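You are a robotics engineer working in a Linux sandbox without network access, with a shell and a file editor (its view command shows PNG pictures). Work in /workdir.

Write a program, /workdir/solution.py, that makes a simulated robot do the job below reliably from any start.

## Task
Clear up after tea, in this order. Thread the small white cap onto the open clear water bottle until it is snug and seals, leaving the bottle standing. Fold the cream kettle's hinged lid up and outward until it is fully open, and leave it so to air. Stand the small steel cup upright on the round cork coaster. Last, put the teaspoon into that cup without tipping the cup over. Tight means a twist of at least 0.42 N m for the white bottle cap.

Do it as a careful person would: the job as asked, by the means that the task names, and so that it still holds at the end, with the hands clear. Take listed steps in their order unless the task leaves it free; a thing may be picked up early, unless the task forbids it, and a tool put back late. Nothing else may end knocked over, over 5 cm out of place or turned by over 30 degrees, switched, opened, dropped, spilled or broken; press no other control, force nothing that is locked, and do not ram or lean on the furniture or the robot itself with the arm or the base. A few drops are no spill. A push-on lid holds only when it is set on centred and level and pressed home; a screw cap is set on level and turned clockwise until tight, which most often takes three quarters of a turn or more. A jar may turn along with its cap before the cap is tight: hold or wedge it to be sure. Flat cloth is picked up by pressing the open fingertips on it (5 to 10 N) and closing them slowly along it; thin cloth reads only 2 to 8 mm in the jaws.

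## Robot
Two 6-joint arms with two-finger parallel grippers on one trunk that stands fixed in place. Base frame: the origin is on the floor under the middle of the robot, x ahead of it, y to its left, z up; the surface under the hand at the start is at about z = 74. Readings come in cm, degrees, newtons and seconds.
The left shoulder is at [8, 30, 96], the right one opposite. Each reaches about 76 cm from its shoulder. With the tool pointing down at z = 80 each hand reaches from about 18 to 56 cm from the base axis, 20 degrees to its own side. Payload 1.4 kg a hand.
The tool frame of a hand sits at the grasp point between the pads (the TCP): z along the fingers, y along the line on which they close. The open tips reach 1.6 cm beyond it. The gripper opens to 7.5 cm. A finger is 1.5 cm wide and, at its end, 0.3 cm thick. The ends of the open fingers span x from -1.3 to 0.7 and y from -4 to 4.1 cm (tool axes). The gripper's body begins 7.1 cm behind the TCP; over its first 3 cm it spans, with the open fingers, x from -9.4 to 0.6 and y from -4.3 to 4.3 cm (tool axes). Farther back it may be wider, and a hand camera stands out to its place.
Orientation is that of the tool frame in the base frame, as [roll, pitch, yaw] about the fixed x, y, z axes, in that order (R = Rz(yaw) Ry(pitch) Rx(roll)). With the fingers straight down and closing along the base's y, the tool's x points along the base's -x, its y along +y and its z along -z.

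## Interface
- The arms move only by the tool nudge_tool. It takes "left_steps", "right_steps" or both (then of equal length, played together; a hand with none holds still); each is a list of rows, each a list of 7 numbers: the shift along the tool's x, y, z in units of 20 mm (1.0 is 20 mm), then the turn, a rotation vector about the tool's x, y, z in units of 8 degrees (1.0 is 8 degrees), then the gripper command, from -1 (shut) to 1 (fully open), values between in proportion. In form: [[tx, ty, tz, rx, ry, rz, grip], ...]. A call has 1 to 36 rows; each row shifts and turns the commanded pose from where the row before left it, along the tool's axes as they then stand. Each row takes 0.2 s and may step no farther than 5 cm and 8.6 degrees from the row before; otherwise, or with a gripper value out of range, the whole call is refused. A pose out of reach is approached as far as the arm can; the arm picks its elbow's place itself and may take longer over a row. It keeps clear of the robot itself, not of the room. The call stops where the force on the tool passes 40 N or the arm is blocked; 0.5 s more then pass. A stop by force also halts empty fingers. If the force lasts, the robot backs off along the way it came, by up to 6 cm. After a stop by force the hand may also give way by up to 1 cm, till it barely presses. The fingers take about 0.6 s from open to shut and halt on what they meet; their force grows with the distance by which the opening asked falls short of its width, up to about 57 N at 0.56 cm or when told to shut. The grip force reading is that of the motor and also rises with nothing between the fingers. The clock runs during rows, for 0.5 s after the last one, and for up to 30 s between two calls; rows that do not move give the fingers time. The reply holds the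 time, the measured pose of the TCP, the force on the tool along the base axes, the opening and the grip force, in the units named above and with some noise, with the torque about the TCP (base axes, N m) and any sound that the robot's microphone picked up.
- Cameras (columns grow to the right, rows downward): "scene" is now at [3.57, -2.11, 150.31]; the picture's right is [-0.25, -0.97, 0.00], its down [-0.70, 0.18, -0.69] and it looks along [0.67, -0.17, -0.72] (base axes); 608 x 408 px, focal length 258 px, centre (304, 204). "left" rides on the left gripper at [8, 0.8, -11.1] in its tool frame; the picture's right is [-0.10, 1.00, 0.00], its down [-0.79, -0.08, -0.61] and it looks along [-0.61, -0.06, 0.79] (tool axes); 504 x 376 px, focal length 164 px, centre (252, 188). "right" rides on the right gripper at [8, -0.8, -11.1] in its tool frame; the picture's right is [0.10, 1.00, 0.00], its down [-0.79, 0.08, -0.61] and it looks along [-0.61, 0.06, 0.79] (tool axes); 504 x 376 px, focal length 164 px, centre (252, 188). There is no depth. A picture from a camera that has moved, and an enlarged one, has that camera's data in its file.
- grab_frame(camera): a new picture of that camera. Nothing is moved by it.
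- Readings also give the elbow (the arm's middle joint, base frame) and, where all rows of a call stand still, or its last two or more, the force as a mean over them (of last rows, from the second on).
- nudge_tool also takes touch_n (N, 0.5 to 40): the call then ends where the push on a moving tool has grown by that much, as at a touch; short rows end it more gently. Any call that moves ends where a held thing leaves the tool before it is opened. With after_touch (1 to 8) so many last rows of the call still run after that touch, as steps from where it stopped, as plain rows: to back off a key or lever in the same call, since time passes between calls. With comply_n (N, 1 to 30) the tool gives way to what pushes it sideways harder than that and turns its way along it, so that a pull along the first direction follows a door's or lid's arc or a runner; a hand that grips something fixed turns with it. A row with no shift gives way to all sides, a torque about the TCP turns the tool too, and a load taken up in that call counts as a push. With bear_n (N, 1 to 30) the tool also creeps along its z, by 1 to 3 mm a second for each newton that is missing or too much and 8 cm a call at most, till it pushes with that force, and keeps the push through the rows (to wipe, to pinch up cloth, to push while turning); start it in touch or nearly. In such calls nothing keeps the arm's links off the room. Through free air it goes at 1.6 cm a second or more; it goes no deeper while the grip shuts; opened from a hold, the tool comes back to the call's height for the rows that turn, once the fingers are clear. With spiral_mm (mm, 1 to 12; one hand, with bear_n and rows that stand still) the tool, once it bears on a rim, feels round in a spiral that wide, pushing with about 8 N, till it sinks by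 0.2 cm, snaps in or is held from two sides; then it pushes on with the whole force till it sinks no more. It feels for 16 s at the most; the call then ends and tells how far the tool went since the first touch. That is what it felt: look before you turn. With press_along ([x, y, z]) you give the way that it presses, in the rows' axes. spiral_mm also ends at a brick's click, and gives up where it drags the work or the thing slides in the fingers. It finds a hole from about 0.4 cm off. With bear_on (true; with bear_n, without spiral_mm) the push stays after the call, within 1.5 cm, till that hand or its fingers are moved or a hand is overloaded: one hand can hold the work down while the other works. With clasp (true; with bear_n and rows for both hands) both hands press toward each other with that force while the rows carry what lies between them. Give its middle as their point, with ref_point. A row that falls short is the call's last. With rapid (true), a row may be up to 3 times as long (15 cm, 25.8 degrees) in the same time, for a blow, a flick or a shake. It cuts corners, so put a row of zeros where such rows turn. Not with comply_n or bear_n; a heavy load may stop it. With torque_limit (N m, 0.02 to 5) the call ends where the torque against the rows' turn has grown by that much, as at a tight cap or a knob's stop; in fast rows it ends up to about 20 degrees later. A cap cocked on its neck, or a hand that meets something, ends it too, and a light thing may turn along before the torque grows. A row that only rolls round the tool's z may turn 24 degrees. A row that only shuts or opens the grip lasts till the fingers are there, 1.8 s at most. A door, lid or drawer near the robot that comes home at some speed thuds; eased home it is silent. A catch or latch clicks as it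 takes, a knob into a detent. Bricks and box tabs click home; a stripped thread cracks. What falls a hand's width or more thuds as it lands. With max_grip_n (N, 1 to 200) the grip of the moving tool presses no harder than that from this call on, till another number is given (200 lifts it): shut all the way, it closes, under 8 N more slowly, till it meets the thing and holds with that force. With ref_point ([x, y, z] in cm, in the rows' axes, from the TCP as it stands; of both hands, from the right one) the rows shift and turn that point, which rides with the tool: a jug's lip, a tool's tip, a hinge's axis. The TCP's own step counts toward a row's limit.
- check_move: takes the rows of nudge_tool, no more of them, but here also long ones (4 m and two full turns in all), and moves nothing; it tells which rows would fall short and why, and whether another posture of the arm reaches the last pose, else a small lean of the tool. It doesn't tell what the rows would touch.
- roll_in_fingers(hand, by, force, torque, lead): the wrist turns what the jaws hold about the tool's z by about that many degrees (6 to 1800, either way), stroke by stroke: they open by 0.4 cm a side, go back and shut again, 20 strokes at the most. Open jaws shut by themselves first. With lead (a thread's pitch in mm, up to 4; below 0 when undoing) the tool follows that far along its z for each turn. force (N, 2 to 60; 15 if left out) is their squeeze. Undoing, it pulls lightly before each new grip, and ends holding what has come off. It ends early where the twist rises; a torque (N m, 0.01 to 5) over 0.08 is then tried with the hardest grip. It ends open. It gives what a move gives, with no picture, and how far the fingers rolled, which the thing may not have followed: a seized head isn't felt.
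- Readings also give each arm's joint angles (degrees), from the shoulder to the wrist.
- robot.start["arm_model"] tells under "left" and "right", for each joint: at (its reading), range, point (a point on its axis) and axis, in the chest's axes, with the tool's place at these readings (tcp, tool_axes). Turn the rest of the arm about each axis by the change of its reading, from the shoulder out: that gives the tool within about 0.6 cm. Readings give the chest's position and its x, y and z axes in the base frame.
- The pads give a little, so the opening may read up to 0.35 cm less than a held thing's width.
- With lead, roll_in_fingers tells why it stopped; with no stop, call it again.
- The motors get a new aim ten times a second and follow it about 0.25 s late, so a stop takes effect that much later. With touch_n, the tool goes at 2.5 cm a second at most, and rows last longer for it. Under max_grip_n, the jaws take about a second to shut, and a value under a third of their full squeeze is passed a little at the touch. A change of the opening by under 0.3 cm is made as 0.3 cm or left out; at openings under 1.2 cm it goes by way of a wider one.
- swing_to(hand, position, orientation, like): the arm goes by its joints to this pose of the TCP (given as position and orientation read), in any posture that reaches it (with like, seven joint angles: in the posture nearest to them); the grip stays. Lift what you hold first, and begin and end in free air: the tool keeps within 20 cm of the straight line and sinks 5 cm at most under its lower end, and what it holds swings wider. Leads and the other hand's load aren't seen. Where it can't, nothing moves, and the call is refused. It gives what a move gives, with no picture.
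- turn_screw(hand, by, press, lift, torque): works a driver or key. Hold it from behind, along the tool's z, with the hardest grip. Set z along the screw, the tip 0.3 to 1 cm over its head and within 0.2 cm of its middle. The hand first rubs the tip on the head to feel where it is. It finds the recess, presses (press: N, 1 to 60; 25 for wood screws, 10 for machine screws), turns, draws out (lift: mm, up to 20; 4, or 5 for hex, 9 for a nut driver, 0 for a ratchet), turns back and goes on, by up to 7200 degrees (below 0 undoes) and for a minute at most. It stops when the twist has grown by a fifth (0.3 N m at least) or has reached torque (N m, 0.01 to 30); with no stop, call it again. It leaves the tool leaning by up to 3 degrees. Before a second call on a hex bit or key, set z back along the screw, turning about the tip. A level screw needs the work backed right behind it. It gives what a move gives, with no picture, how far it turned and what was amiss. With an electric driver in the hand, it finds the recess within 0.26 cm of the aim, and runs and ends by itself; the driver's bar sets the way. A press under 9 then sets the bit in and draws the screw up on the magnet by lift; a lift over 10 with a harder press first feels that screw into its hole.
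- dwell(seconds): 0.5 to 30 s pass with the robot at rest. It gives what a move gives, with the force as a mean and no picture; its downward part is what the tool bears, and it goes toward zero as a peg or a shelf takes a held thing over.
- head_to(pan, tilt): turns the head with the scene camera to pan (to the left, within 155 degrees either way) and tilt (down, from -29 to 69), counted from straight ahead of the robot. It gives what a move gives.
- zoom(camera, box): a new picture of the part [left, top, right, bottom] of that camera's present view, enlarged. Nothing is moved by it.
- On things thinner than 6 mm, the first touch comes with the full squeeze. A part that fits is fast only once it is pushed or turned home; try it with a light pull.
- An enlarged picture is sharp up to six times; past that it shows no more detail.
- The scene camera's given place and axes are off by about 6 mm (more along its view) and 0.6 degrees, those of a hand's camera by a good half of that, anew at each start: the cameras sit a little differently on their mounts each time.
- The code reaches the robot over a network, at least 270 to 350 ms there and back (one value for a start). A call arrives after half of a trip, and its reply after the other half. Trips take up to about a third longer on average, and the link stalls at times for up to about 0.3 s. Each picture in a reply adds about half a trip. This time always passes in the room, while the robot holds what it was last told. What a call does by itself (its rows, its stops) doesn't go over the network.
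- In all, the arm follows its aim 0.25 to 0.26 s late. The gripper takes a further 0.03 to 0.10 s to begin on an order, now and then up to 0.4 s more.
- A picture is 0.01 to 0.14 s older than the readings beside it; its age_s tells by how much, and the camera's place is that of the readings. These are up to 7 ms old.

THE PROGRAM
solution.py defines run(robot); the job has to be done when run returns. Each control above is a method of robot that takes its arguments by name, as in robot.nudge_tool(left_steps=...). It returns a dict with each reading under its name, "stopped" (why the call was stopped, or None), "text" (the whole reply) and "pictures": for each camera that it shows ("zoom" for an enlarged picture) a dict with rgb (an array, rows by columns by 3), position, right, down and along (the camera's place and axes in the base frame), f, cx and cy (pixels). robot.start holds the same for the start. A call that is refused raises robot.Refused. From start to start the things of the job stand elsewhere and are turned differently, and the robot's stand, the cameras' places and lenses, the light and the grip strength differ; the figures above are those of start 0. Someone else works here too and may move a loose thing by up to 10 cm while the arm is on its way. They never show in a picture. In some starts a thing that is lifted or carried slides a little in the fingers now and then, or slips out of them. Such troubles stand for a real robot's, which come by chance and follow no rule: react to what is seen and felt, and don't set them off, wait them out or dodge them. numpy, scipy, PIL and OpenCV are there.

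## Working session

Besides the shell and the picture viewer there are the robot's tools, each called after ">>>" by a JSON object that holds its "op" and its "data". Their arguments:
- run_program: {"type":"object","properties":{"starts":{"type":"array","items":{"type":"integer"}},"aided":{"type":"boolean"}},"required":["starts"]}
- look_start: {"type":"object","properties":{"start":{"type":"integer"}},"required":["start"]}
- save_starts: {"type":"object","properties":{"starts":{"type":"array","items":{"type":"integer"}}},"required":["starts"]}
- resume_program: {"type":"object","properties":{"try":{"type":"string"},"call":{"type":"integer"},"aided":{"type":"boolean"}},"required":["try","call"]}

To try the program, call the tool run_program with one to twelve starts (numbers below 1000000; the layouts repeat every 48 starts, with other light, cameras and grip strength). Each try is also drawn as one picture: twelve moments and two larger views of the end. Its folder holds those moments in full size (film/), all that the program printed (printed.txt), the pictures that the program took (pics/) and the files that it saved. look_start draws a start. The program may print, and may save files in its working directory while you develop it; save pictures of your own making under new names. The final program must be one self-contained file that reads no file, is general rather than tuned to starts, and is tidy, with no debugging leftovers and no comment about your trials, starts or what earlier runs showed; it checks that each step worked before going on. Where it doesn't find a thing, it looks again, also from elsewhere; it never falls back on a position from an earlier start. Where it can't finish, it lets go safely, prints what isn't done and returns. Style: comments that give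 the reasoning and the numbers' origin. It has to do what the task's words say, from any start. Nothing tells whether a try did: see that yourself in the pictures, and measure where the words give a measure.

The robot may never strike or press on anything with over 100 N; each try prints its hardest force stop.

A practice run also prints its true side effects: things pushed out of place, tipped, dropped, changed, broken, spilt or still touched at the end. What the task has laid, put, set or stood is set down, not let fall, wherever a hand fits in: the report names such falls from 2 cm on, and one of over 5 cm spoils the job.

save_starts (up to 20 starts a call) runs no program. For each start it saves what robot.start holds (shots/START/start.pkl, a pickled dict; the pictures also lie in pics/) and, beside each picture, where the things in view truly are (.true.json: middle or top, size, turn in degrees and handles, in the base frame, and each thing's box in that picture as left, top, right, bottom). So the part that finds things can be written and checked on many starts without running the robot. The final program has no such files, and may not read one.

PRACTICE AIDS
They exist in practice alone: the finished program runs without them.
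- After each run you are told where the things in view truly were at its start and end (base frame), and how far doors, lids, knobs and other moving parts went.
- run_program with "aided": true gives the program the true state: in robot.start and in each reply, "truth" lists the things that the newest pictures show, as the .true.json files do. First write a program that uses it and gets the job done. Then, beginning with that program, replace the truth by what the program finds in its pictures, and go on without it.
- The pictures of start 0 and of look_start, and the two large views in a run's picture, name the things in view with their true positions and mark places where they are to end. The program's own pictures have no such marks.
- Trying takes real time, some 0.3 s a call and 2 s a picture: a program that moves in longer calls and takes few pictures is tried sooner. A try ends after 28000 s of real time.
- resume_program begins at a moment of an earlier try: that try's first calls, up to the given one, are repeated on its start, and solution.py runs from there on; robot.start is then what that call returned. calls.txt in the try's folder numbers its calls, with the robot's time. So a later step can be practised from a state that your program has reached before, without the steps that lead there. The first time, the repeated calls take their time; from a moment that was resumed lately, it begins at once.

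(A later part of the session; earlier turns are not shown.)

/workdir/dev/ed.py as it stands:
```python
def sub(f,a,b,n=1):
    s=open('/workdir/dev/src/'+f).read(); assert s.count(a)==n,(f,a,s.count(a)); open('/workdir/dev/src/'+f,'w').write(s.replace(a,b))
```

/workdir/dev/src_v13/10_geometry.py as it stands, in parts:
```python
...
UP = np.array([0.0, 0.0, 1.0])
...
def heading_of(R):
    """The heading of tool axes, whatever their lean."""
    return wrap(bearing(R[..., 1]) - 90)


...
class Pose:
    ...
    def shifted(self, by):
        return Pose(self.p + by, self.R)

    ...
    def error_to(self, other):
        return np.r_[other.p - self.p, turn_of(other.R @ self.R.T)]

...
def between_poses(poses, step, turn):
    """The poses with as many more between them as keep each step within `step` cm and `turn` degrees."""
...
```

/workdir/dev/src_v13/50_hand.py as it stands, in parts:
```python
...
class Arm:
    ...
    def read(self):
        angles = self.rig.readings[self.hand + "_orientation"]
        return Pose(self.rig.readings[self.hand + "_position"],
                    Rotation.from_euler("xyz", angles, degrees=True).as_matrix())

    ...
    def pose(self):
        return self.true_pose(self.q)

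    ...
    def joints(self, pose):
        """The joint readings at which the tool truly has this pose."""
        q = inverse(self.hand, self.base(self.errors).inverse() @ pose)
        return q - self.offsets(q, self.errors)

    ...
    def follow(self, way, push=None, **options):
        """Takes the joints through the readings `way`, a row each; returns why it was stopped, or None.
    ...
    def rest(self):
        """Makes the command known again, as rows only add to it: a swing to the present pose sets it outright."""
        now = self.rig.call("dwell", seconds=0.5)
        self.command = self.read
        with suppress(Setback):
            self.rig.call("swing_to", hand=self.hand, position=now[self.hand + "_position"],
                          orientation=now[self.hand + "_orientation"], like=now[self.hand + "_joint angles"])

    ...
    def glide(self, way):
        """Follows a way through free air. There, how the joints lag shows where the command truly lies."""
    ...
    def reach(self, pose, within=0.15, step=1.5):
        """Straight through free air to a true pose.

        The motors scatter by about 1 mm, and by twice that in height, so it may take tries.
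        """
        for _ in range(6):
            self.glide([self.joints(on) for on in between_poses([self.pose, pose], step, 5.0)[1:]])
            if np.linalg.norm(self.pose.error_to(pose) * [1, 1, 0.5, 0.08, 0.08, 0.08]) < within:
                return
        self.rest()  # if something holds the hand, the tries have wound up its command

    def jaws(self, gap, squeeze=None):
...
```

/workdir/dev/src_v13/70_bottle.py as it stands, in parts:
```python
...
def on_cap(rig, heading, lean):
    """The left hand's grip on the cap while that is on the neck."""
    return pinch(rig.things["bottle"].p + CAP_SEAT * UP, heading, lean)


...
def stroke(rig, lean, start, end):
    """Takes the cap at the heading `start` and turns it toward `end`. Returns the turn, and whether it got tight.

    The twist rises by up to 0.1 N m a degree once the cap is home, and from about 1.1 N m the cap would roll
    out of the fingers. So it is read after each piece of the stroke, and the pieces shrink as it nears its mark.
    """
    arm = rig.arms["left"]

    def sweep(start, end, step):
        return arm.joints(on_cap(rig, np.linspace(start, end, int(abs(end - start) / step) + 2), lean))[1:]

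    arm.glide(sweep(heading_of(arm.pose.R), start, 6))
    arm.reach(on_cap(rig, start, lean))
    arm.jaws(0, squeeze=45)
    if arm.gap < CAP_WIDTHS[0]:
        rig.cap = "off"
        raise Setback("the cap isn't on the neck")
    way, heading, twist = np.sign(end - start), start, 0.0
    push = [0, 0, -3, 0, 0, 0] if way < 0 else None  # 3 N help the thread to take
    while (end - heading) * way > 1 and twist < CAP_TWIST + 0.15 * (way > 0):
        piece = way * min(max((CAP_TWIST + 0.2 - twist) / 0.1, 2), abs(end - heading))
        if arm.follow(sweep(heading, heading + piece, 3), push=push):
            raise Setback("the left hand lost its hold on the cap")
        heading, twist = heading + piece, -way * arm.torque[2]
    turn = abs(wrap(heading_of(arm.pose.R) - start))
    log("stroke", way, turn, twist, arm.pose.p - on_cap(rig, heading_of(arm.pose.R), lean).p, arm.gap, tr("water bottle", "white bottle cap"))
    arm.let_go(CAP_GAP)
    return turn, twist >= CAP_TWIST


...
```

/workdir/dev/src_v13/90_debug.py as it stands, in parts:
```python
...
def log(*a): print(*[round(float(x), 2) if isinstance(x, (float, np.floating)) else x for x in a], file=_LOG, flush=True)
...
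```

```bash
cd /workdir && cat dev/src/68_carry.py dev/src/80_cup.py
```

```text
# ---------------------------------------------------------------------------- taking and carrying

TIP = np.array([-0.3, 0.0, 1.1])  # the middle of the pads' last centimetre, in tool axes


def best_of(margin, cost, what, least=0.3):
    """The candidate with the best trade of margin (up to 2 cm) against cost."""
    score = np.where(margin > least, np.minimum(margin, 2.0) - cost, -np.inf)
    if not np.isfinite(score.max()):
        raise Setback(f"there is no safe way to {what}")
    return score.argmax()


def pinch(point, heading, lean, bank=0.0):
    """The pose whose fingers straddle `point` and reach down to its height, no lower."""
    angle = np.radians(lean)
    above = 0.5 * np.cos(angle) + 1.0 * np.abs(np.sin(angle))  # from TIP to the ends' lowest corner
    return placing(TIP, point + np.asarray(above)[..., None] * UP, aim(heading, lean, bank))


def look_again(rig, name, cameras, **how):
    """The move, as a pose, that a thing has made since it was last seen, by the first camera that shows it.

    If it is missed, or has moved by more than a nudge, that calls for a new plan.
    """
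    before, has_left = rig.things[name], False
    for camera in cameras:
        if camera != "scene":
            rig.sight(rig.arms[camera])
        now = rig.look(name, camera, **how)
        log("again", name, camera, before.p, now.p, now.fit, now.shown, tr(NAMES[name]))
        has_left = has_left or now.is_gone
        if now.is_there:
            rig.things[name], has_left = now, before.pose.distance(now.pose, per_degree=0.15) > 1.5
            break
    if has_left:
        rig.spot(name, cameras[0])
        raise Setback(f"the {name} isn't where it was")
    return rig.things[name].pose @ before.pose.inverse()


def take(rig, arm, name, grip, gap, widths, squeeze):
    """Picks a thing up from above, watching it on the way down. Held, it keeps the jaws between `widths`."""
    arm.jaws(gap)
    arm.travel(grip.shifted(6 * UP))
    grip = look_again(rig, name, [arm.hand, "scene"]) @ grip
    arm.reach(grip.shifted(2.6 * UP), within=0.2)  # the fingertips are just above even the cup's rim
    grip = look_again(rig, name, [arm.hand, "scene"]) @ grip
    arm.engaged = True
    arm.reach(grip, step=0.6)
    arm.jaws(0, squeeze)
    if not widths[0] < arm.gap < widths[1]:
        raise Setback(f"the {name} isn't between the fingers")
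    home = rig.things.pop(name).pose
    arm.load = Load(name, arm.pose.inverse() @ home, home, arm.gap)
    arm.load.held.p[1] = (grip.inverse() @ home).p[1]  # wherever the hand has got to, the jaws centre what they shut on
    arm.slide(arm.pose.shifted(3 * UP), step=0.8)
    see_load(rig, arm)


def see_load(rig, arm):
    """Sees how the load has slid or swung between the pads, and notes that."""
    load, tool = arm.load, arm.pose
    pose = tool @ load.held
    x, y, z = tool.R.T
    swing = np.r_[np.radians(np.cross(y, pose.p - tool.at(TIP))), y]
    swing *= load.shape is not CAP  # its outline hardly shows a swing, and the neck will level it
    ways = np.array([0.5 * np.r_[x, 0, 0, 0], 0.15 * np.r_[y, 0, 0, 0], 0.5 * np.r_[z, 0, 0, 0], 5 * swing])
    view = rig.close_up(arm.hand, Thing(load.shape, pose).points(), 2.0)
    fits = [Thing(load.shape, pose.shifted(-drop * UP)).fitted(view, ways, 0.6, any_edge=True) for drop in (0, 0.8)]
    now = fits[1] if fits[1].fit > fits[0].fit + 0.1 else fits[0]
    log("in hand", load.name, arm.gap, [round(f.fit, 2) for f in fits], now.shown, load.held.error_to(tool.inverse() @ now.pose), now.p, tr(NAMES[load.name]))
    if now.fit > 0.75:
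        load.held = tool.inverse() @ now.pose


def set_down(rig, arm, place):
    """Lowers the load from just above a place till it stands there, and lets go."""
    load = arm.load
    end = place @ load.held.inverse()
    arm.reach(end.shifted(1.0 * UP))
    arm.slide(end.shifted(-0.4 * UP), step=0.3)  # the soft joints make some 4 N of the 4 mm
    arm.withdraw(min(arm.gap + 2.4, OPEN))
    rig.things[load.name] = Thing(load.shape, place)


def put_back(rig, arm):
    """Sets the load down where it was taken or, if something has come to stand there, near by."""
    load = arm.load
    dx, dy = grid(range(-12, 13, 2), range(-12, 13, 2))
    places = Pose(load.home.p * [1, 1, 0] + np.column_stack([dx, dy, 0 * dx + TABLE]), about(2, 0 * dx) @ load.home.R)
    posts = [post for thing in rig.things.values() for post in thing.posts()]
    free = np.min([gap_to_posts(places.at([x, 0, 0]), posts) - radius for x, radius, _ in load.shape.posts], 0)
    above = (places @ load.held.inverse()).shifted(3 * UP)
    k = best_of(np.minimum(free, arm.margin(above)), 0.3 * np.hypot(dx, dy), f"put the {load.name} back")
    arm.travel(above[k])
    see_load(rig, arm)
    set_down(rig, arm, places[k])


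def clear_hands(rig):
    """Puts back what a hand carries, lets go of what it holds, and parks both arms."""
    for arm in rig.arms.values():
        if arm.load:
            put_back(rig, arm)
        if arm.engaged:
            arm.withdraw(min(arm.gap + 2.4, OPEN))
    for arm in rig.arms.values():
        arm.park()


# ---------------------------------------------------------------------------- step 3: the cup

WALL_RADIUS, WALL_FLARE = 3.55, 5.0  # of the cup's wall, 2 cm under its rim
THIN = (0.25, 1.3)  # the opening reads 0.5 to 0.75 on the cup's wall and on the spoon's handle


def on_wall(place, heading, lean, side):
    """The grip on the left or right wall of a cup that stands at `place`; the jaws don't span the whole cup.

    They reach 2.2 cm down the wall. So that the cup doesn't swing round, the middle of all that touches it
    has to lie at its side: that is 0.6 cm before the ends of upright pads, and 0.4 cm behind those of leaning ones.
    """
    aside = WALL_RADIUS * side[:, None] * level(heading + 90)
    ahead = (ramp(lean, 0, 30) - 0.6)[:, None] * level(heading)
    return pinch(place + aside + ahead + (CUP_HEIGHT - 2.2) * UP, heading, lean, -side * WALL_FLARE)


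def plan_cup(rig):
    """The arm and its grip on the cup, and the turn to give the cup on its way to the coaster."""
    cup, goal = rig.things["cup"].p, rig.things["coaster"].p + COASTER_HEIGHT * UP
    heading, lean, side, turn = grid(range(-120, 121, 15), range(0, 46, 5), (-1, 1), range(-90, 91, 15))
    grips, ends = on_wall(cup, heading, lean, side), on_wall(goal, heading + turn, lean, side)
    arms = list(rig.arms.values())
    margin = np.array([np.min([arm.margin(poses.shifted(up * UP), gap=3.0, but=["cup"])
                               for poses in (grips, ends) for up in (0, 6)], 0) for arm in arms])
    cost = np.array([arm.stretch(grips, ends) for arm in arms]) + 0.03 * lean + 0.003 * (np.abs(turn) + np.abs(heading))
    which, k = np.unravel_index(best_of(margin, cost, "take the cup to the coaster"), margin.shape)
    log("cup plan", arms[which].hand, heading[k], lean[k], side[k], turn[k], margin[which, k])
    return arms[which], grips[k], turn[k]


def stand_cup(rig):
    """Carries the cup by its wall, a few centimetres over the table, and sets it on the coaster's middle."""
    has_spoon = is_in_cup(rig)  # if the cup is pushed off later on, the handle is in the way and rides along
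    arm, grip, turn = plan_cup(rig)
    take(rig, arm, "cup", grip, 3.0, THIN, squeeze=25)
    if has_spoon:
        del rig.things["spoon"]
    goal = Pose(rig.things["coaster"].p + COASTER_HEIGHT * UP, about(2, turn) @ arm.load.home.R)
    arm.travel((goal @ arm.load.held.inverse()).shifted(3 * UP))
    goal = goal.shifted(look_again(rig, "coaster", [arm.hand, "scene"]).p)
    see_load(rig, arm)
    set_down(rig, arm, goal)
    rig.spot("cup", arm.hand)


def is_on_coaster(rig):
    """The cup's rim is seen level, and its foot (3.1 in radius) lies well within the coaster (5.0)."""
    return np.linalg.norm((rig.locate("cup").p - rig.locate("coaster").p)[:2]) < 1.5


# ---------------------------------------------------------------------------- step 4: the spoon

SPOON_GRIP, SPOON_TIP = np.array([-3.2, 0, 0.1]), np.array([7.0, 0, 1.2])
SPOON_SLOPE = 44.0  # a little steeper than it comes to rest, from the bottom's corner over the rim
# At rest it slopes by 40 degrees, and only its handle shows. The origin is under the middle of the cup.
SPOON_AT_REST = placing([0, 0, 0.7], [-2.95, 0, 4.85], about(1, 40))
SPOON_HANDLE = [SPOON.pieces[0], mirrored([-4, 0.42, 0.6], [-0.8, 0.32, 0.9])]
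LEANING_SPOON = Shape("other", [SPOON_AT_REST.at(piece) for piece in SPOON_HANDLE],
                      [(-5.0, 1.5, 7.5), (-7.5, 1.5, 9.6)], is_round=False, any_edge=True)


def in_cup(cup, heading):
    """The spoon in the cup, bowl first, 1 cm short of resting there.

    It must not touch while it is held: by its edges, it would snap round in the pads and kick the cup.
    """
    return placing(SPOON_TIP, cup.p + 2.0 * level(heading) + 1.4 * UP, about(2, heading) @ about(1, SPOON_SLOPE))


def handle_room(rig, heading):
    """The room for the handle's end, which comes down 9.5 cm from the cup's middle, and for the head's sight of it."""
    end = rig.things["cup"].p + 9.5 * (UP - level(heading))
    to_head = rig.whole["scene"].pose.p - end
    posts = [post for thing in rig.things.values() for post in thing.posts()]
    return np.min([gap_to_posts(end + share * to_head, posts) for share in np.linspace(0, 0.25, 6)], 0) - 1.0


def plan_spoon(rig):
    """The arm and its grip across the spoon's handle, and the heading that the spoon gets in the cup."""
    spoon, cup = rig.locate("spoon"), rig.things["cup"]
    about_face, lean, heading = grid((0, 180), range(-40, 46, 5), range(-180, 180, 15))
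    on_handle = pinch(SPOON_GRIP, about_face, lean)
    grips, ends = spoon.pose @ on_handle, in_cup(cup, heading) @ on_handle
    arms = list(rig.arms.values())
    margin = np.array([np.min([arm.margin(poses.shifted(up * UP), gap=3.0, but=["spoon"], touch=["table", touched])
                               for poses, touched in ((grips, "coaster"), (ends, "cup")) for up in (0, 6)], 0)
                       for arm in arms])
    margin = np.minimum(margin, handle_room(rig, heading))
    cost = np.array([arm.stretch(grips, ends) + 0.003 * np.abs(arm.joints(grips) - arm.joints(ends)).max(-1)
                     for arm in arms]) + 0.03 * np.abs(lean)
    which, k = np.unravel_index(best_of(margin, cost, "take the spoon to the cup"), margin.shape)
    log("spoon plan", arms[which].hand, about_face[k], lean[k], heading[k], margin[which, k])
    return arms[which], grips[k], heading[k]


def put_spoon(rig):
    """Lowers the spoon over the middle of the cup and lays it against the rim, so that it has no way to fall."""
    arm, grip, heading = plan_spoon(rig)
    take(rig, arm, "spoon", grip, 3.0, THIN, squeeze=25)
    back = 2 * UP - 1.5 * level(heading)
    arm.travel((in_cup(rig.things["cup"], heading) @ arm.load.held.inverse()).shifted(back + 4 * UP))
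    look_again(rig, "cup", [arm.hand, "scene"])
    see_load(rig, arm)
    end = in_cup(rig.things["cup"], heading) @ arm.load.held.inverse()
    arm.reach(end.shifted(back), step=0.8, within=0.2)
    arm.slide(end, step=0.3)
    arm.withdraw(2.5)
    rig.things["spoon"] = Thing(LEANING_SPOON, Pose(rig.things["cup"].p, about(2, heading)))


def is_in_cup(rig):
    """The spoon's handle is seen leaning out over the cup's rim, on whichever side."""
    cup, spoon = rig.locate("cup"), rig.things.get("spoon")
    if rig.is_known("spoon") and spoon.shape is SPOON and spoon.shown > 0.8:
        return False
    view = rig.close_up("scene", cup.pose.at(lathe((9, 4), (9, 11))))

    def score(handle):
        points, normals = outline(view, handle.pieces(), 0.25)
        return handle.fit * sample(view.colours["other"], view.project(points - 0.25 * normals)).mean()

    guesses = [Thing(LEANING_SPOON, Pose(cup.p, about(2, heading))) for heading in range(0, 360, 5)]
    handle = max((guess.fitted(view, np.diag([0.8, 0.8, 0.3, 3, 3, 10]), 0.6) for guess in guesses), key=score)
    log("handle", bearing(handle.pose.R[:, 0]), score(handle), handle.shown, tr("teaspoon"))
    is_seen = score(handle) > 0.83  # a handle scores about 0.95, other edges up to 0.75
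    if is_seen:
        rig.things["spoon"] = handle
    elif spoon and spoon.shape is LEANING_SPOON:
        del rig.things["spoon"]
    return is_seen
```

```bash
cd /workdir && grep -n -B12 -A3 "SETBACK the spoon" runs/056_start40/log.txt | cut -c1-230; for f in $(grep -l "isn't between the fingers" runs/0[45]*/log.txt); do echo $f; grep -B3 "isn't between the fingers" $f | cut -c1-170; done
```

```text
277-spoon plan right 180.0 0.0 -105.0 0.55
278-  #280 420.0 r n=1 [ 26.91 -38.1   96.89] F [-1.4, 0.8, -1.0] T [-0.02, -0.04, -0.04] g 2.86 0.1  
279-  #281 425.8 r n=25 [35.   -6.66 81.78] F [-4.4, -4.0, 0.6] T [0.0, 0.03, -0.03] g 2.86 0.0  
280-again spoon right [35.14 -9.86 74.  ] [35.27 -9.95 74.  ] 0.94 1.0 teaspoon:[34.4, -10.0, 74.7] y-90.0 t0
281-  #284 428.2 r n=3 [34.99 -7.05 78.4 ] F [0.2, 1.7, 1.0] T [-0.01, 0.05, -0.09] g 2.86 0.1  
282-  #285 429.2 r n=1 [34.96 -7.17 78.17] F [-3.4, -1.7, 0.9] T [0.05, 0.03, -0.06] g 2.86 0.1  
283-  #286 430.2 r n=1 [35.22 -6.93 78.14] F [0.3, 1.0, -1.8] T [-0.02, 0.03, -0.02] g 2.86 0.1  
284-again spoon right [35.27 -9.95 74.  ] [35.22 -9.99 74.  ] 0.98 1.0 teaspoon:[34.4, -10.0, 74.7] y-90.0 t0
285-  #289 433.0 r n=5 [34.88 -7.13 75.48] F [-1.2, -1.8, 3.0] T [-0.03, 0.02, 0.05] g 2.86 0.0  
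286-  #290 434.0 r n=1 [34.95 -7.16 75.57] F [0.1, 0.3, -1.7] T [0.02, -0.01, -0.01] g 2.86 0.0  
287-  #291 435.1 r n=1 [35.13 -7.13 75.66] F [-0.2, -0.4, -2.2] T [0.05, -0.02, -0.01] g 2.86 0.1  
288-  #292 437.2 r n=1 [35.34 -6.93 76.02] F [-0.1, 0.0, -0.1] T [0.03, 0.0, -0.02] g 0.0 40.8 {'max_grip_n': 25} 
289:SETBACK the spoon isn't between the fingers
290-spot kettle scene [62.79 -9.76 74.  ] 0.96 0.63 kettle:[64.5, -10.0, 83.8] y0.0 t0
291-spot bottle scene [38.17 12.08 74.  ] 1.0 1.0 water bottle:[37.5, 11.7, 82.9] y167.0 t0
292-spot coaster scene [44.95 -6.58 74.  ] 0.0 0.0 coaster:[44.1, -6.8, 74.3] y-121.0 t0
runs/056_start40/log.txt
  #290 434.0 r n=1 [34.95 -7.16 75.57] F [0.1, 0.3, -1.7] T [0.02, -0.01, -0.01] g 2.86 0.0  
  #291 435.1 r n=1 [35.13 -7.13 75.66] F [-0.2, -0.4, -2.2] T [0.05, -0.02, -0.01] g 2.86 0.1  
  #292 437.2 r n=1 [35.34 -6.93 76.02] F [-0.1, 0.0, -0.1] T [0.03, 0.0, -0.02] g 0.0 40.8 {'max_grip_n': 25} 
SETBACK the spoon isn't between the fingers
```

```bash
cd /workdir && python3 - <<'E'
exec(open('dev/ed.py').read())
sub('50_hand.py','''        The motors scatter by about 1 mm, and by twice that in height, so it may take tries.
        """
        for _ in range(6):
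            self.glide([self.joints(on) for on in between_poses([self.pose, pose], step, 5.0)[1:]])
            if np.linalg.norm(self.pose.error_to(pose) * [1, 1, 0.5, 0.08, 0.08, 0.08]) < within:
                return
        self.rest()  # if something holds the hand, the tries have wound up its command
''','''        The motors scatter by about 1 mm, and in height by 2 mm, or 4 mm at a long reach; so it may take tries.
        Later ones pass with up to twice as much, since a fair try is a better end than whatever the last one brings.
        """
        for tries in range(1, 9):
            self.glide([self.joints(on) for on in between_poses([self.pose, pose], step, 5.0)[1:]])
            miss = np.linalg.norm(self.pose.error_to(pose) * [1, 1, 0.5, 0.08, 0.08, 0.08])
            log("  reach", tries, miss / within) if tries > 3 else None
            if miss < within * (1 + (tries - 1) / 7):
                return
            if tries % 4 == 0:
                self.rest()  # if something holds the hand, the tries have wound up its command
''')
sub('70_bottle.py','''    def sweep(start, end, step):
        return arm.joints(on_cap(rig, np.linspace(start, end, int(abs(end - start) / step) + 2), lean))[1:]

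    arm.glide(sweep(heading_of(arm.pose.R), start, 6))
    arm.reach(on_cap(rig, start, lean))
''','''    def sweep(start, end, step, up=0.0):
        headings = np.linspace(start, end, int(abs(end - start) / step) + 2)
        return arm.joints(on_cap(rig, headings, lean).shifted(up * UP))

    # The open hand goes back a little higher: a moving arm may sag by 1 cm, onto the bottle's shoulder.
    arm.glide(sweep(heading_of(arm.pose.R), start, 6, up=1.2))
    arm.reach(on_cap(rig, start, lean).shifted(0.15 * UP))  # coming down, the joints run that much over
''')
sub('70_bottle.py','arm.follow(sweep(heading, heading + piece, 3), push=push)','arm.follow(sweep(heading, heading + piece, 3)[1:], push=push)')
E
cat dev/x44.py; dev/build.sh dev/x44.py; cat dev/sum.sh
```

```text
STEPS = STEPS[:1]
1877 solution.py
#!/bin/bash
# sum.sh RUNPREFIX : one compact block per start
for d in /workdir/runs/$1*; do f=$d/log.txt; echo "== $(basename $d)"
grep -h "^hold\|^cap \|^hand sees\|^seat" $f | sed 's/water bottle:.*//' | tr '\n' '|' | tr -s ' '; echo
grep -h "^stroke" $f | awk '{printf "%s/%s ", $3*-$2, $4}'; grep -h "^tug" $f | tail -1 | cut -c1-30 | tr '\n' ' '; grep -h "^lid" $f | awk '{printf "L%s/%s ", $2, $3}'; echo
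grep -h "^SETBACK\|plan " $f | tr '\n' '|' | cut -c1-700; echo
done
```

>>> {"op": "run_program", "data": {"starts": [36,84,132,18,66,165], "aided": true}}

```text
start 36: the program ran to its end; ended at 333 s after 230 calls; force stops 0; side effects: none; picture: runs/064_start36/film.png
truly, at the start (base frame, cm): water bottle middle [61.5, 13.0, 82.9], turned 178.0 degrees; kettle lid middle [71.2, -4.9, 93.9], turned to -0.0 degrees (shut 0.0, open 82.0); steel cup middle [48.6, -28.6, 76.6], turned -6.0 degrees; coaster middle [45.4, 2.6, 74.3], turned 135.0 degrees; teaspoon middle [40.4, -16.6, 74.7], turned -100.0 degrees; white bottle cap middle [60.9, 21.0, 74.8], turned -180.0 degrees; battery middle [60.5, -51.0, 74.5], turned 90.0 degrees; battery middle [63.0, -51.0, 74.5], turned -100.0 degrees; used battery box middle [58.0, -60.5, 76.2], turned -180.0 degrees; wipe pack lid middle [74.5, 41.5, 79.0], turned to -0.0 degrees (shut 0.0, open 150.0); wet wipe pack middle [74.5, 41.5, 76.6], turned 112.0 degrees; drying cloth middle [77.9, -37.2, 74.1], its own corners [[88.5, -21.3, 74.2], [62.9, -26.3, 74.5], [67.7, -52.2, 74.1], [93.2, -47.1, 74.3]], 100% lying open; kettle switch middle [76.4, -14.7, 76.2], turned to -0.0 degrees (shut 0.0, open 14.0); kettle middle [74.0, -5.0, 83.8], turned 0.0 degrees
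truly, at the end (base frame, cm): water bottle middle [61.6, 13.1, 82.9], turned 176.0 degrees; kettle lid middle [71.2, -4.9, 93.9], turned to -0.0 degrees (shut 0.0, open 82.0); steel cup middle [48.6, -28.6, 76.6], turned -6.0 degrees; coaster middle [45.4, 2.6, 74.3], turned 135.0 degrees; teaspoon middle [40.4, -16.6, 74.7], turned -100.0 degrees; battery middle [60.5, -51.0, 74.5], turned 90.0 degrees; white bottle cap middle [61.6, 13.1, 91.3], turned 169.0 degrees; used battery box middle [58.0, -60.5, 76.2], turned -180.0 degrees; battery middle [63.0, -51.0, 74.5], turned -100.0 degrees
truly, parts that move: kettle lid turns from 0 (shut) to 82 (open) degrees: -0 at the start, -0 to -0 on the way, -0 at the end; wipe pack lid turns from 0 (shut) to 150 (open) degrees: -0 at the start, -0 to -0 on the way, -0 at the end; kettle switch turns from 0 (shut) to 14 (open) degrees: -0 at the start, -0 to -0 on the way, -0 at the end
All is done.

start 84: the program ran to its end; ended at 331 s after 211 calls; force stops 0; side effects: none; picture: runs/064_start84/film.png
truly, at the start (base frame, cm): water bottle middle [61.5, 13.0, 82.9], turned 178.0 degrees; kettle lid middle [71.2, -4.9, 93.9], turned to -0.0 degrees (shut 0.0, open 82.0); steel cup middle [48.6, -28.6, 76.6], turned -6.0 degrees; coaster middle [45.4, 2.6, 74.3], turned 135.0 degrees; teaspoon middle [40.4, -16.6, 74.7], turned -100.0 degrees; white bottle cap middle [60.9, 21.0, 74.8], turned -180.0 degrees; battery middle [60.5, -51.0, 74.5], turned 90.0 degrees; battery middle [63.0, -51.0, 74.5], turned -100.0 degrees; used battery box middle [58.0, -60.5, 76.2], turned -180.0 degrees; wipe pack lid middle [74.5, 41.5, 79.0], turned to -0.0 degrees (shut 0.0, open 150.0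); wet wipe pack middle [74.5, 41.5, 76.6], turned 112.0 degrees; drying cloth middle [77.9, -37.2, 74.1], its own corners [[88.5, -21.3, 74.2], [62.9, -26.3, 74.5], [67.7, -52.2, 74.1], [93.2, -47.1, 74.3]], 100% lying open; kettle switch middle [76.4, -14.7, 76.2], turned to -0.0 degrees (shut 0.0, open 14.0); kettle middle [74.0, -5.0, 83.8], turned 0.0 degrees
truly, at the end (base frame, cm): water bottle middle [61.6, 13.2, 82.9], turned 177.0 degrees; kettle lid middle [71.2, -4.9, 93.9], turned to -0.0 degrees (shut 0.0, open 82.0); steel cup middle [48.6, -28.6, 76.6], turned -6.0 degrees; coaster middle [45.4, 2.6, 74.3], turned 135.0 degrees; teaspoon middle [40.4, -16.6, 74.7], turned -100.0 degrees; battery middle [60.5, -51.0, 74.5], turned 90.0 degrees; white bottle cap middle [61.6, 13.2, 91.3], turned 165.0 degrees; used battery box middle [58.0, -60.5, 76.2], turned -180.0 degrees; battery middle [63.0, -51.0, 74.5], turned -100.0 degrees
truly, parts that move: kettle lid turns from 0 (shut) to 82 (open) degrees: -0 at the start, -0 to -0 on the way, -0 at the end; wipe pack lid turns from 0 (shut) to 150 (open) degrees: -0 at the start, -0 to -0 on the way, -0 at the end; kettle switch turns from 0 (shut) to 14 (open) degrees: -0 at the start, -0 to -0 on the way, -0 at the end
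All is done.

start 132: the program ran to its end; ended at 311 s after 213 calls; force stops 0; side effects: none; picture: runs/064_start132/film.png
truly, at the start (base frame, cm): water bottle middle [61.5, 13.0, 82.9], turned 178.0 degrees; kettle lid middle [71.2, -4.9, 93.9], turned to -0.0 degrees (shut 0.0, open 82.0); steel cup middle [48.6, -28.6, 76.6], turned -6.0 degrees; coaster middle [45.4, 2.6, 74.3], turned 135.0 degrees; teaspoon middle [40.4, -16.6, 74.7], turned -100.0 degrees; white bottle cap middle [60.9, 21.0, 74.8], turned -180.0 degrees; battery middle [60.5, -51.0, 74.5], turned 90.0 degrees; battery middle [63.0, -51.0, 74.5], turned -100.0 degrees; used battery box middle [58.0, -60.5, 76.2], turned -180.0 degrees; wipe pack lid middle [74.5, 41.5, 79.0], turned to -0.0 degrees (shut 0.0, open 150.0); wet wipe pack middle [74.5, 41.5, 76.6], turned 112.0 degrees; drying cloth middle [77.9, -37.2, 74.1], its own corners [[88.5, -21.3, 74.2], [62.9, -26.3, 74.5], [67.7, -52.2, 74.1], [93.2, -47.1, 74.3]], 100% lying open; kettle switch middle [76.4, -14.7, 76.2], turned to -0.0 degrees (shut 0.0, open 14.0); kettle middle [74.0, -5.0, 83.8], turned 0.0 degrees
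truly, at the end (base frame, cm): water bottle middle [61.6, 13.3, 82.9], turned 174.0 degrees; kettle lid middle [71.2, -4.9, 93.9], turned to -0.0 degrees (shut 0.0, open 82.0); steel cup middle [48.6, -28.6, 76.6], turned -6.0 degrees; coaster middle [45.4, 2.6, 74.3], turned 135.0 degrees; teaspoon middle [40.4, -16.6, 74.7], turned -100.0 degrees; battery middle [60.5, -51.0, 74.5], turned 90.0 degrees; white bottle cap middle [61.6, 13.3, 91.3], turned -174.0 degrees; used battery box middle [58.0, -60.5, 76.2], turned -180.0 degrees; battery middle [63.0, -51.0, 74.5], turned -100.0 degrees
truly, parts that move: kettle lid turns from 0 (shut) to 82 (open) degrees: -0 at the start, -0 to -0 on the way, -0 at the end; wipe pack lid turns from 0 (shut) to 150 (open) degrees: -0 at the start, -0 to -0 on the way, -0 at the end; kettle switch turns from 0 (shut) to 14 (open) degrees: -0 at the start, -0 to -0 on the way, -0 at the end
All is done.

start 18: the program ran to its end; ended at 301 s after 198 calls; force stops 0; side effects: none; picture: runs/064_start18/film.png
truly, at the start (base frame, cm): water bottle middle [54.4, 11.1, 82.9], turned -65.0 degrees; kettle lid middle [72.6, -9.9, 93.9], turned to -0.0 degrees (shut 0.0, open 82.0); steel cup middle [57.0, -30.0, 76.6], turned -120.0 degrees; coaster middle [54.2, -13.9, 74.3], turned 81.0 degrees; teaspoon middle [37.7, -5.7, 74.7], turned 166.0 degrees; white bottle cap middle [62.3, 16.0, 74.8], turned -180.0 degrees; battery middle [60.5, -56.0, 74.5], turned 90.0 degrees; wipe pack lid middle [74.5, 36.5, 79.0], turned to -0.0 degrees (shut 0.0, open 150.0); wet wipe pack middle [74.5, 36.5, 76.6], turned 112.0 degrees; battery middle [63.0, -56.0, 74.5], turned -100.0 degrees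; kettle middle [75.4, -10.0, 83.8], turned 0.0 degrees; kettle switch middle [77.8, -19.7, 76.2], turned to -0.0 degrees (shut 0.0, open 14.0); used battery box middle [58.0, -65.5, 76.2], turned -180.0 degrees; drying cloth middle [77.9, -42.2, 74.1], its own corners [[88.5, -26.3, 74.2], [62.9, -31.3, 74.5], [67.7, -57.2, 74.1], [93.2, -52.1, 74.3]], 100% lying open
truly, at the end (base frame, cm): water bottle middle [54.6, 11.4, 82.9], turned -66.0 degrees; kettle lid middle [72.6, -9.9, 93.9], turned to -0.0 degrees (shut 0.0, open 82.0); steel cup middle [57.0, -30.0, 76.6], turned -120.0 degrees; coaster middle [54.2, -13.9, 74.3], turned 81.0 degrees; teaspoon middle [37.7, -5.7, 74.7], turned 166.0 degrees; white bottle cap middle [54.6, 11.4, 91.3], turned -165.0 degrees; battery middle [60.5, -56.0, 74.5], turned 90.0 degrees
truly, parts that move: kettle lid turns from 0 (shut) to 82 (open) degrees: -0 at the start, -0 to -0 on the way, -0 at the end; wipe pack lid turns from 0 (shut) to 150 (open) degrees: -0 at the start, -0 to -0 on the way, -0 at the end; kettle switch turns from 0 (shut) to 14 (open) degrees: -0 at the start, -0 to -0 on the way, -0 at the end
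All is done.

start 66: the program ran to its end; ended at 297 s after 194 calls; force stops 0; side effects: none; picture: runs/064_start66/film.png
truly, at the start (base frame, cm): water bottle middle [54.4, 11.1, 82.9], turned -65.0 degrees; kettle lid middle [72.6, -9.9, 93.9], turned to -0.0 degrees (shut 0.0, open 82.0); steel cup middle [57.0, -30.0, 76.6], turned -120.0 degrees; coaster middle [54.2, -13.9, 74.3], turned 81.0 degrees; teaspoon middle [37.7, -5.7, 74.7], turned 166.0 degrees; white bottle cap middle [62.3, 16.0, 74.8], turned -180.0 degrees; battery middle [60.5, -56.0, 74.5], turned 90.0 degrees; wipe pack lid middle [74.5, 36.5, 79.0], turned to -0.0 degrees (shut 0.0, open 150.0); wet wipe pack middle [74.5, 36.5, 76.6], turned 112.0 degrees; battery middle [63.0, -56.0, 74.5], turned -100.0 degrees; kettle middle [75.4, -10.0, 83.8], turned 0.0 degrees; kettle switch middle [77.8, -19.7, 76.2], turned to -0.0 degrees (shut 0.0, open 14.0); used battery box middle [58.0, -65.5, 76.2], turned -180.0 degrees; drying cloth middle [77.9, -42.2, 74.1], its own corners [[88.5, -26.3, 74.2], [62.9, -31.3, 74.5], [67.7, -57.2, 74.1], [93.2, -52.1, 74.3]], 100% lying open
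truly, at the end (base frame, cm): water bottle middle [54.4, 11.5, 82.9], turned -67.0 degrees; kettle lid middle [72.6, -9.9, 93.9], turned to -0.0 degrees (shut 0.0, open 82.0); steel cup middle [57.0, -30.0, 76.6], turned -120.0 degrees; coaster middle [54.2, -13.9, 74.3], turned 81.0 degrees; teaspoon middle [37.7, -5.7, 74.7], turned 166.0 degrees; white bottle cap middle [54.4, 11.5, 91.3], turned -165.0 degrees; battery middle [60.5, -56.0, 74.5], turned 90.0 degrees
truly, parts that move: kettle lid turns from 0 (shut) to 82 (open) degrees: -0 at the start, -0 to -0 on the way, -0 at the end; wipe pack lid turns from 0 (shut) to 150 (open) degrees: -0 at the start, -0 to -0 on the way, -0 at the end; kettle switch turns from 0 (shut) to 14 (open) degrees: -0 at the start, -0 to -0 on the way, -0 at the end
All is done.

start 165: the program ran to its end; ended at 291 s after 192 calls; force stops 0; side effects: none; picture: runs/064_start165/film.png
truly, at the start (base frame, cm): water bottle middle [44.6, 7.3, 82.9], turned 152.0 degrees; kettle lid middle [64.6, 8.1, 93.9], turned to -0.0 degrees (shut 0.0, open 82.0); steel cup middle [59.2, -20.6, 76.6], turned -69.0 degrees; coaster middle [50.3, -3.2, 74.3], turned -55.0 degrees; teaspoon middle [33.9, -6.5, 74.7], turned -58.0 degrees; white bottle cap middle [38.9, 19.1, 74.8], turned -135.0 degrees; wipe pack lid middle [37.5, 53.8, 79.0], turned to -0.0 degrees (shut 0.0, open 150.0); wet wipe pack middle [37.4, 53.7, 76.6], turned 157.0 degrees; steel flask middle [63.0, 52.9, 84.6], turned 105.0 degrees; kettle middle [66.6, 10.0, 83.8], turned 45.0 degrees; blue bottle cap middle [76.2, 32.2, 89.8], turned -135.0 degrees; frosted bottle middle [76.2, 32.2, 82.1], turned -135.0 degrees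; white strainer collar middle [55.5, 64.5, 75.8], turned -135.0 degrees; crumpled wipe middle [48.7, 71.2, 74.8], its own corners [[51.7, 77.5, 74.5], [43.8, 73.5, 75.0], [44.7, 64.2, 74.9], [55.6, 76.0, 74.3]], 51% lying open
truly, at the end (base frame, cm): water bottle middle [44.8, 7.5, 82.9], turned 152.0 degrees; kettle lid middle [64.6, 8.1, 93.9], turned to -0.0 degrees (shut 0.0, open 82.0); steel cup middle [59.2, -20.6, 76.6], turned -69.0 degrees; coaster middle [50.3, -3.2, 74.3], turned -55.0 degrees; teaspoon middle [33.9, -6.5, 74.7], turned -58.0 degrees; wipe pack lid middle [37.5, 53.8, 79.0], turned to -0.0 degrees (shut 0.0, open 150.0); wet wipe pack middle [37.4, 53.7, 76.6], turned 157.0 degrees; white bottle cap middle [44.8, 7.5, 91.3], turned 140.0 degrees; steel flask middle [63.0, 52.9, 84.6], turned 105.0 degrees; white strainer collar middle [55.5, 64.5, 75.8], turned -135.0 degrees
truly, parts that move: kettle lid turns from 0 (shut) to 82 (open) degrees: -0 at the start, -0 to -0 on the way, -0 at the end; wipe pack lid turns from 0 (shut) to 150 (open) degrees: -0 at the start, -0 to -0 on the way, -0 at the end; kettle switch turns from 0 (shut) to 14 (open) degrees: -0 at the start, -0 to -0 on the way, -0 at the end
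All is done.
```

```bash
cd /workdir && for d in runs/064_*; do echo "== $d"; grep "^hold\|^stroke\|^  reach\|^SETBACK\|^seat" $d/log.txt | sed 's/water bottle://; s/white bottle //' | cut -c1-150; done
```

```text
== runs/064_start132
hold 62.0 91.0 12.7 1.35 -0.08 cap [-70.  40.  25. -60.]
  reach 4 1.73
  reach 5 0.64
seat 60 [-0.14  0.   -0.75]
  reach 4 0.47
stroke -1.0 83.95 0.09 [-0.1   0.11  0.09] 4.21 [61.5, 13.2, 83.0] y176.0 t0 cap:[61.5, 13.2, 91.7] y179.0 t0
stroke -1.0 85.18 0.06 [-0.    0.13 -0.08] 4.16 [61.6, 13.2, 83.0] y175.0 t0 cap:[61.6, 13.2, 91.6] y94.0 t0
stroke -1.0 84.46 0.06 [-0.09  0.14 -0.57] 4.21 [61.5, 13.2, 83.0] y175.0 t0 cap:[61.5, 13.2, 91.5] y10.0 t0
stroke -1.0 85.09 0.12 [ 0.    0.13 -0.5 ] 4.23 [61.6, 13.2, 83.0] y175.0 t0 cap:[61.6, 13.2, 91.4] y-76.0 t1
stroke -1.0 83.47 0.42 [0.08 0.13 0.6 ] 4.16 [61.6, 13.2, 83.0] y175.0 t0 cap:[61.7, 13.2, 91.3] y-159.0 t0
stroke -1.0 12.89 0.79 [-0.08  0.44  0.01] 4.19 [61.6, 13.3, 83.0] y174.0 t0 cap:[61.7, 13.4, 91.3] y-171.0 t0
stroke -1.0 5.16 0.85 [ 0.03  0.55 -0.05] 4.19 [61.6, 13.4, 83.0] y174.0 t1 cap:[61.7, 13.5, 91.3] y-175.0 t1
== runs/064_start165
hold 86.0 91.0 12.7 1.4 -1.0 cap [ 10.  10.  30. -90.]
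seat 120 [-0.02  0.09 -0.94]
stroke -1.0 119.25 0.08 [ 0.01  0.42 -0.04] 4.2 [44.7, 7.4, 83.0] y152.0 t0 cap:[44.8, 7.4, 91.7] y99.0 t0
  reach 4 0.99
stroke -1.0 118.95 0.11 [-0.15  0.48  0.03] 4.2 [44.6, 7.4, 83.0] y152.0 t0 cap:[44.6, 7.3, 91.5] y-18.0 t1
stroke -1.0 119.76 0.07 [ 0.09  0.37 -0.2 ] 4.16 [44.8, 7.4, 83.0] y152.0 t0 cap:[44.8, 7.4, 91.4] y-138.0 t0
stroke -1.0 83.27 0.77 [0.09 0.4  0.04] 4.22 [44.9, 7.5, 83.0] y151.0 t1 cap:[45.0, 7.5, 91.3] y141.0 t1
stroke -1.0 4.17 0.86 [0.17 0.16 0.18] 4.2 [44.8, 7.5, 83.0] y151.0 t0 cap:[44.8, 7.5, 91.3] y139.0 t0
== runs/064_start18
hold 102.0 91.0 12.7 1.49 0.34 cap [-80.  45.  30. -90.]
  reach 4 0.5
  reach 4 2.19
  reach 5 1.17
seat 60 [-0.25  0.1  -0.85]
stroke -1.0 119.09 0.07 [-0.14  0.12 -0.24] 4.19 [54.4, 11.2, 83.0] y-65.0 t0 cap:[54.3, 11.2, 91.7] y157.0 t1
stroke -1.0 119.3 0.13 [ 0.01  0.16 -0.43] 4.19 [54.4, 11.3, 83.0] y-65.0 t0 cap:[54.4, 11.3, 91.5] y39.0 t0
stroke -1.0 119.0 0.06 [-0.12  0.06 -0.21] 4.19 [54.4, 11.2, 83.0] y-65.0 t0 cap:[54.3, 11.2, 91.4] y-81.0 t1
stroke -1.0 81.83 0.73 [ 0.14  0.25 -0.07] 4.21 [54.6, 11.3, 83.0] y-66.0 t0 cap:[54.6, 11.4, 91.3] y-162.0 t0
stroke -1.0 5.46 0.82 [0.26 0.41 0.12] 4.19 [54.7, 11.4, 83.0] y-67.0 t1 cap:[54.8, 11.5, 91.3] y-166.0 t1
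== runs/064_start36
hold 62.0 91.0 12.7 1.34 -0.08 cap [-70.  40.  25. -60.]
  reach 4 0.92
  reach 4 1.23
seat 120 [-0.3   0.07 -0.88]
  reach 4 2.12
  reach 5 1.6
  reach 6 5.21
  reach 7 1.88
  reach 8 2.44
stroke -1.0 84.17 0.14 [-0.24  0.12 -0.44] 4.21 [61.5, 13.1, 83.0] y178.0 t0 cap:[61.5, 13.1, 91.7] y167.0 t0
stroke -1.0 84.95 0.13 [-0.19  0.1  -0.43] 4.21 [61.5, 13.1, 83.0] y178.0 t0 cap:[61.5, 13.1, 91.6] y82.0 t0
  reach 4 2.54
  reach 5 0.79
stroke -1.0 84.89 0.09 [-0.04  0.04 -0.62] 4.19 [61.6, 13.1, 83.0] y177.0 t0 cap:[61.7, 13.1, 91.5] y-5.0 t1
  reach 4 0.99
stroke -1.0 84.33 0.07 [-0.24  0.12 -0.42] 4.19 [61.5, 13.1, 83.0] y178.0 t0 cap:[61.5, 13.1, 91.4] y-88.0 t0
stroke -1.0 84.46 0.23 [-0.01  0.06  0.06] 4.21 [61.6, 13.1, 83.0] y177.0 t0 cap:[61.7, 13.1, 91.3] y-172.0 t1
stroke -1.0 16.38 0.73 [-0.17  0.47 -0.16] 4.21 [61.6, 13.2, 83.0] y177.0 t1 cap:[61.6, 13.3, 91.3] y173.0 t1
stroke -1.0 5.3 0.79 [0.14 0.4  0.29] 4.19 [61.6, 13.2, 83.0] y177.0 t0 cap:[61.6, 13.3, 91.3] y169.0 t0
== runs/064_start66
hold 102.0 91.0 12.7 1.27 0.38 cap [-80.  45.  30. -90.]
seat 60 [-0.26  0.04 -0.99]
stroke -1.0 119.16 0.13 [-0.15  0.21 -0.38] 4.22 [54.4, 11.3, 83.0] y-66.0 t0 cap:[54.3, 11.3, 91.7] y158.0 t0
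stroke -1.0 119.22 0.06 [-0.15  0.07 -0.45] 4.18 [54.3, 11.3, 83.0] y-66.0 t0 cap:[54.3, 11.3, 91.5] y39.0 t0
stroke -1.0 119.31 0.02 [-0.14  0.14 -0.66] 4.22 [54.3, 11.3, 83.0] y-66.0 t0 cap:[54.3, 11.3, 91.4] y-80.0 t0
stroke -1.0 82.56 0.73 [ 0.28  0.24 -0.09] 4.22 [54.6, 11.5, 83.0] y-68.0 t1 cap:[54.7, 11.6, 91.3] y-162.0 t1
stroke -1.0 5.05 0.84 [0.32 0.49 0.15] 4.18 [54.6, 11.6, 83.0] y-68.0 t1 cap:[54.8, 11.7, 91.4] y-166.0 t1
== runs/064_start84
hold 62.0 91.0 12.7 1.35 -0.08 cap [-70.  40.  25. -60.]
seat 120 [-0.33  0.04 -0.79]
stroke -1.0 84.71 0.13 [-0.1   0.11 -0.43] 4.18 [61.5, 13.1, 83.0] y178.0 t0 cap:[61.6, 13.1, 91.7] y166.0 t1
stroke -1.0 84.73 0.12 [-0.05  0.02  0.22] 4.22 [61.5, 13.1, 83.0] y177.0 t0 cap:[61.6, 13.1, 91.6] y81.0 t0
stroke -1.0 84.34 0.12 [-0.17  0.13 -0.04] 4.22 [61.5, 13.2, 83.0] y178.0 t0 cap:[61.5, 13.2, 91.5] y-3.0 t0
stroke -1.0 84.65 0.11 [-0.11  0.09 -0.3 ] 4.18 [61.5, 13.2, 83.0] y178.0 t0 cap:[61.5, 13.2, 91.4] y-88.0 t0
stroke -1.0 84.73 0.11 [-0.05  0.01 -0.15] 4.22 [61.5, 13.2, 83.0] y178.0 t0 cap:[61.5, 13.2, 91.3] y-173.0 t0
  reach 4 2.62
  reach 5 2.63
  reach 6 1.0
stroke -1.0 19.92 0.73 [-0.02  0.41  0.13] 4.22 [61.5, 13.2, 83.0] y177.0 t0 cap:[61.6, 13.3, 91.3] y168.0 t0
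stroke -1.0 5.12 0.81 [0.06 0.46 0.26] 4.22 [61.6, 13.3, 83.0] y177.0 t0 cap:[61.6, 13.3, 91.3] y164.0 t1
```

```bash
cd /workdir && grep -n -A26 "^seat" runs/064_start36/log.txt | cut -c1-200; grep -n -B8 -A4 "reach 5 2.63" runs/064_start84/log.txt | cut -c1-160; grep "^held\|^hand sees" runs/064_start36/log.txt
```

```text
75:seat 120 [-0.3   0.07 -0.88]
76-  #97 138.9 l n=1 [60.12 12.43 92.99] F [-8.9, 4.7, -2.2] T [-0.09, 0.05, -0.01] g 4.19 41.3  
77-  #98 140.2 l n=1 [60.13 12.45 92.92] F [-2.5, 1.7, 0.4] T [0.0, -0.02, -0.01] g 5.59 0.0  
78-  #99 142.0 l n=5 [60.6  11.9  93.82] F [-11.3, 6.7, -2.3] T [-0.02, 0.0, -0.11] g 5.59 0.1  
79-  #100 143.2 l n=1 [60.55 12.27 92.09] F [14.9, -6.9, 2.3] T [0.02, 0.06, 0.02] g 5.59 0.0  
80-  #101 144.2 l n=1 [60.63 11.99 93.39] F [-6.2, 4.1, -3.0] T [-0.04, -0.02, -0.05] g 5.59 0.2  
81-  #102 145.3 l n=1 [60.38 12.14 92.12] F [2.9, -1.0, 0.1] T [-0.02, -0.02, 0.07] g 5.59 0.1  
82-  #103 146.3 l n=1 [60.56 12.03 93.39] F [1.7, -1.2, 0.2] T [0.0, -0.01, 0.08] g 5.59 0.1  
83-  reach 4 2.12
84-  #105 148.7 l n=0 [60.61 12.03 93.35] F [-0.5, 0.6, 0.0] T [-0.02, -0.02, -0.01] g 5.59 0.1 {'hand': 'left', 'position': [60.95, 12.12, 93.74], 'orientation': [-177.2, 41.2, -154.2], 'like': [23.2
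85-  #106 149.7 l n=1 [60.62 11.89 93.23] F [-1.2, 0.9, -0.4] T [0.02, -0.03, 0.0] g 5.59 0.0  
86-  reach 5 1.6
87-  #107 150.8 l n=1 [60.33 12.32 91.5 ] F [-6.4, 3.3, -3.7] T [0.06, -0.05, 0.06] g 5.59 0.0  
88-  reach 6 5.21
89-  #108 151.9 l n=1 [60.68 11.87 93.26] F [11.8, -5.2, 1.3] T [0.09, 0.04, -0.01] g 5.59 0.1  
90-  reach 7 1.88
91-  #109 152.9 l n=1 [60.43 12.23 92.4 ] F [-10.0, 4.7, -2.5] T [0.06, -0.07, 0.03] g 5.59 0.0  
92-  reach 8 2.44
93-  #111 155.2 l n=0 [60.41 12.19 92.46] F [-2.9, 1.1, -0.5] T [0.02, -0.06, 0.03] g 5.59 0.0 {'hand': 'left', 'position': [60.78, 12.37, 92.74], 'orientation': [-177.7, 40.5, -154.4], 'like': [23.0,
94-  #112 156.6 l n=1 [60.43 12.22 92.45] F [4.4, -1.5, 2.5] T [-0.11, -0.03, -0.02] g 4.19 40.6 {'max_grip_n': 45} 
95-  #113 158.2 l n=4 [60.32 12.23 92.33] F [-1.4, 1.1, 1.1] T [-0.06, 0.06, 0.02] g 4.19 40.8  
96-  #114 159.7 l n=3 [60.36 12.39 92.32] F [5.9, -2.8, 4.4] T [-0.1, 0.14, 0.13] g 4.19 40.9  
97-  #115 161.1 l n=3 [60.37 12.54 92.32] F [6.1, -2.7, 4.1] T [-0.04, 0.05, 0.06] g 4.21 40.8  
98-  #116 162.6 l n=3 [60.37 12.6  92.3 ] F [5.7, -2.5, 4.1] T [-0.06, 0.28, 0.13] g 4.19 41.1  
99-  #117 164.0 l n=3 [60.4  12.75 92.26] F [-2.1, 0.6, 1.1] T [-0.13, 0.09, 0.12] g 4.21 41.0  
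100-  #118 165.4 l n=3 [60.44 12.89 92.25] F [1.9, -1.0, 3.8] T [-0.16, 0.05, 0.09] g 4.21 41.4  
101-  #119 166.8 l n=3 [60.46 12.98 92.2 ] F [-11.1, 2.4, 0.3] T [-0.17, -0.02, 0.17] g 4.21 41.4  
159-  #177 277.7 l n=16 [60.97 12.67 94.24] F [-13.1, 6.7, -3.1] T [0.0, -0.05, -0.04] g 5.62 0.1  
160-  #178 278.9 l n=1 [61.09 12.42 92.97] F [1.1, 0.6, 2.0] T [0.0, 0.09, -0.04] g 5.62 0.0  
161-  #179 280.0 l n=1 [60.92 12.64 92.03] F [6.4, -2.9, 0.7] T [0.03, 0.03, 0.02] g 5.62 0.1  
162-  #180 281.1 l n=1 [60.82 12.55 92.34] F [-1.9, 0.4, -3.7] T [-0.07, 0.01, -0.02] g 5.62 0.0  
163-  #181 282.2 l n=1 [61.17 12.46 93.45] F [2.3, -0.6, 0.0] T [-0.04, 0.04, -0.02] g 5.62 0.0  
164-  reach 4 2.62
165-  #183 284.7 l n=0 [61.14 12.54 93.39] F [-1.7, 0.6, -0.8] T [0.01, 0.05, 0.02] g 5.62 0.1 {'hand': 'left', 'position': [61.05, 12.12, 93.99], 'orientation'
166-  #184 285.7 l n=1 [60.77 12.39 92.15] F [6.9, -2.8, 1.1] T [0.0, 0.05, -0.01] g 5.62 0.1  
167:  reach 5 2.63
168-  #185 286.8 l n=1 [60.95 12.63 92.82] F [-10.8, 5.2, -2.9] T [-0.1, 0.01, 0.0] g 5.62 0.1  
169-  reach 6 1.0
170-  #186 288.5 l n=1 [60.95 12.76 92.87] F [1.1, -1.0, 1.6] T [0.0, -0.02, 0.02] g 4.22 41.9 {'max_grip_n': 45} 
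171-  #187 290.3 l n=4 [60.83 12.96 92.75] F [8.1, -5.4, 5.5] T [0.21, 0.18, 0.49] g 4.22 41.6  
hand sees bottle [-0.39  0.34  0.33] [-0.1   0.15 -0.  ] 0.81 0.8 water bottle:[61.5, 13.0, 82.9] y178.0 t0
held bottle [61.33 12.39 74.  ] [61.43 12.35 91.9 ] 0.98 0.64 water bottle:[61.5, 13.0, 83.0] y178.0 t0
```

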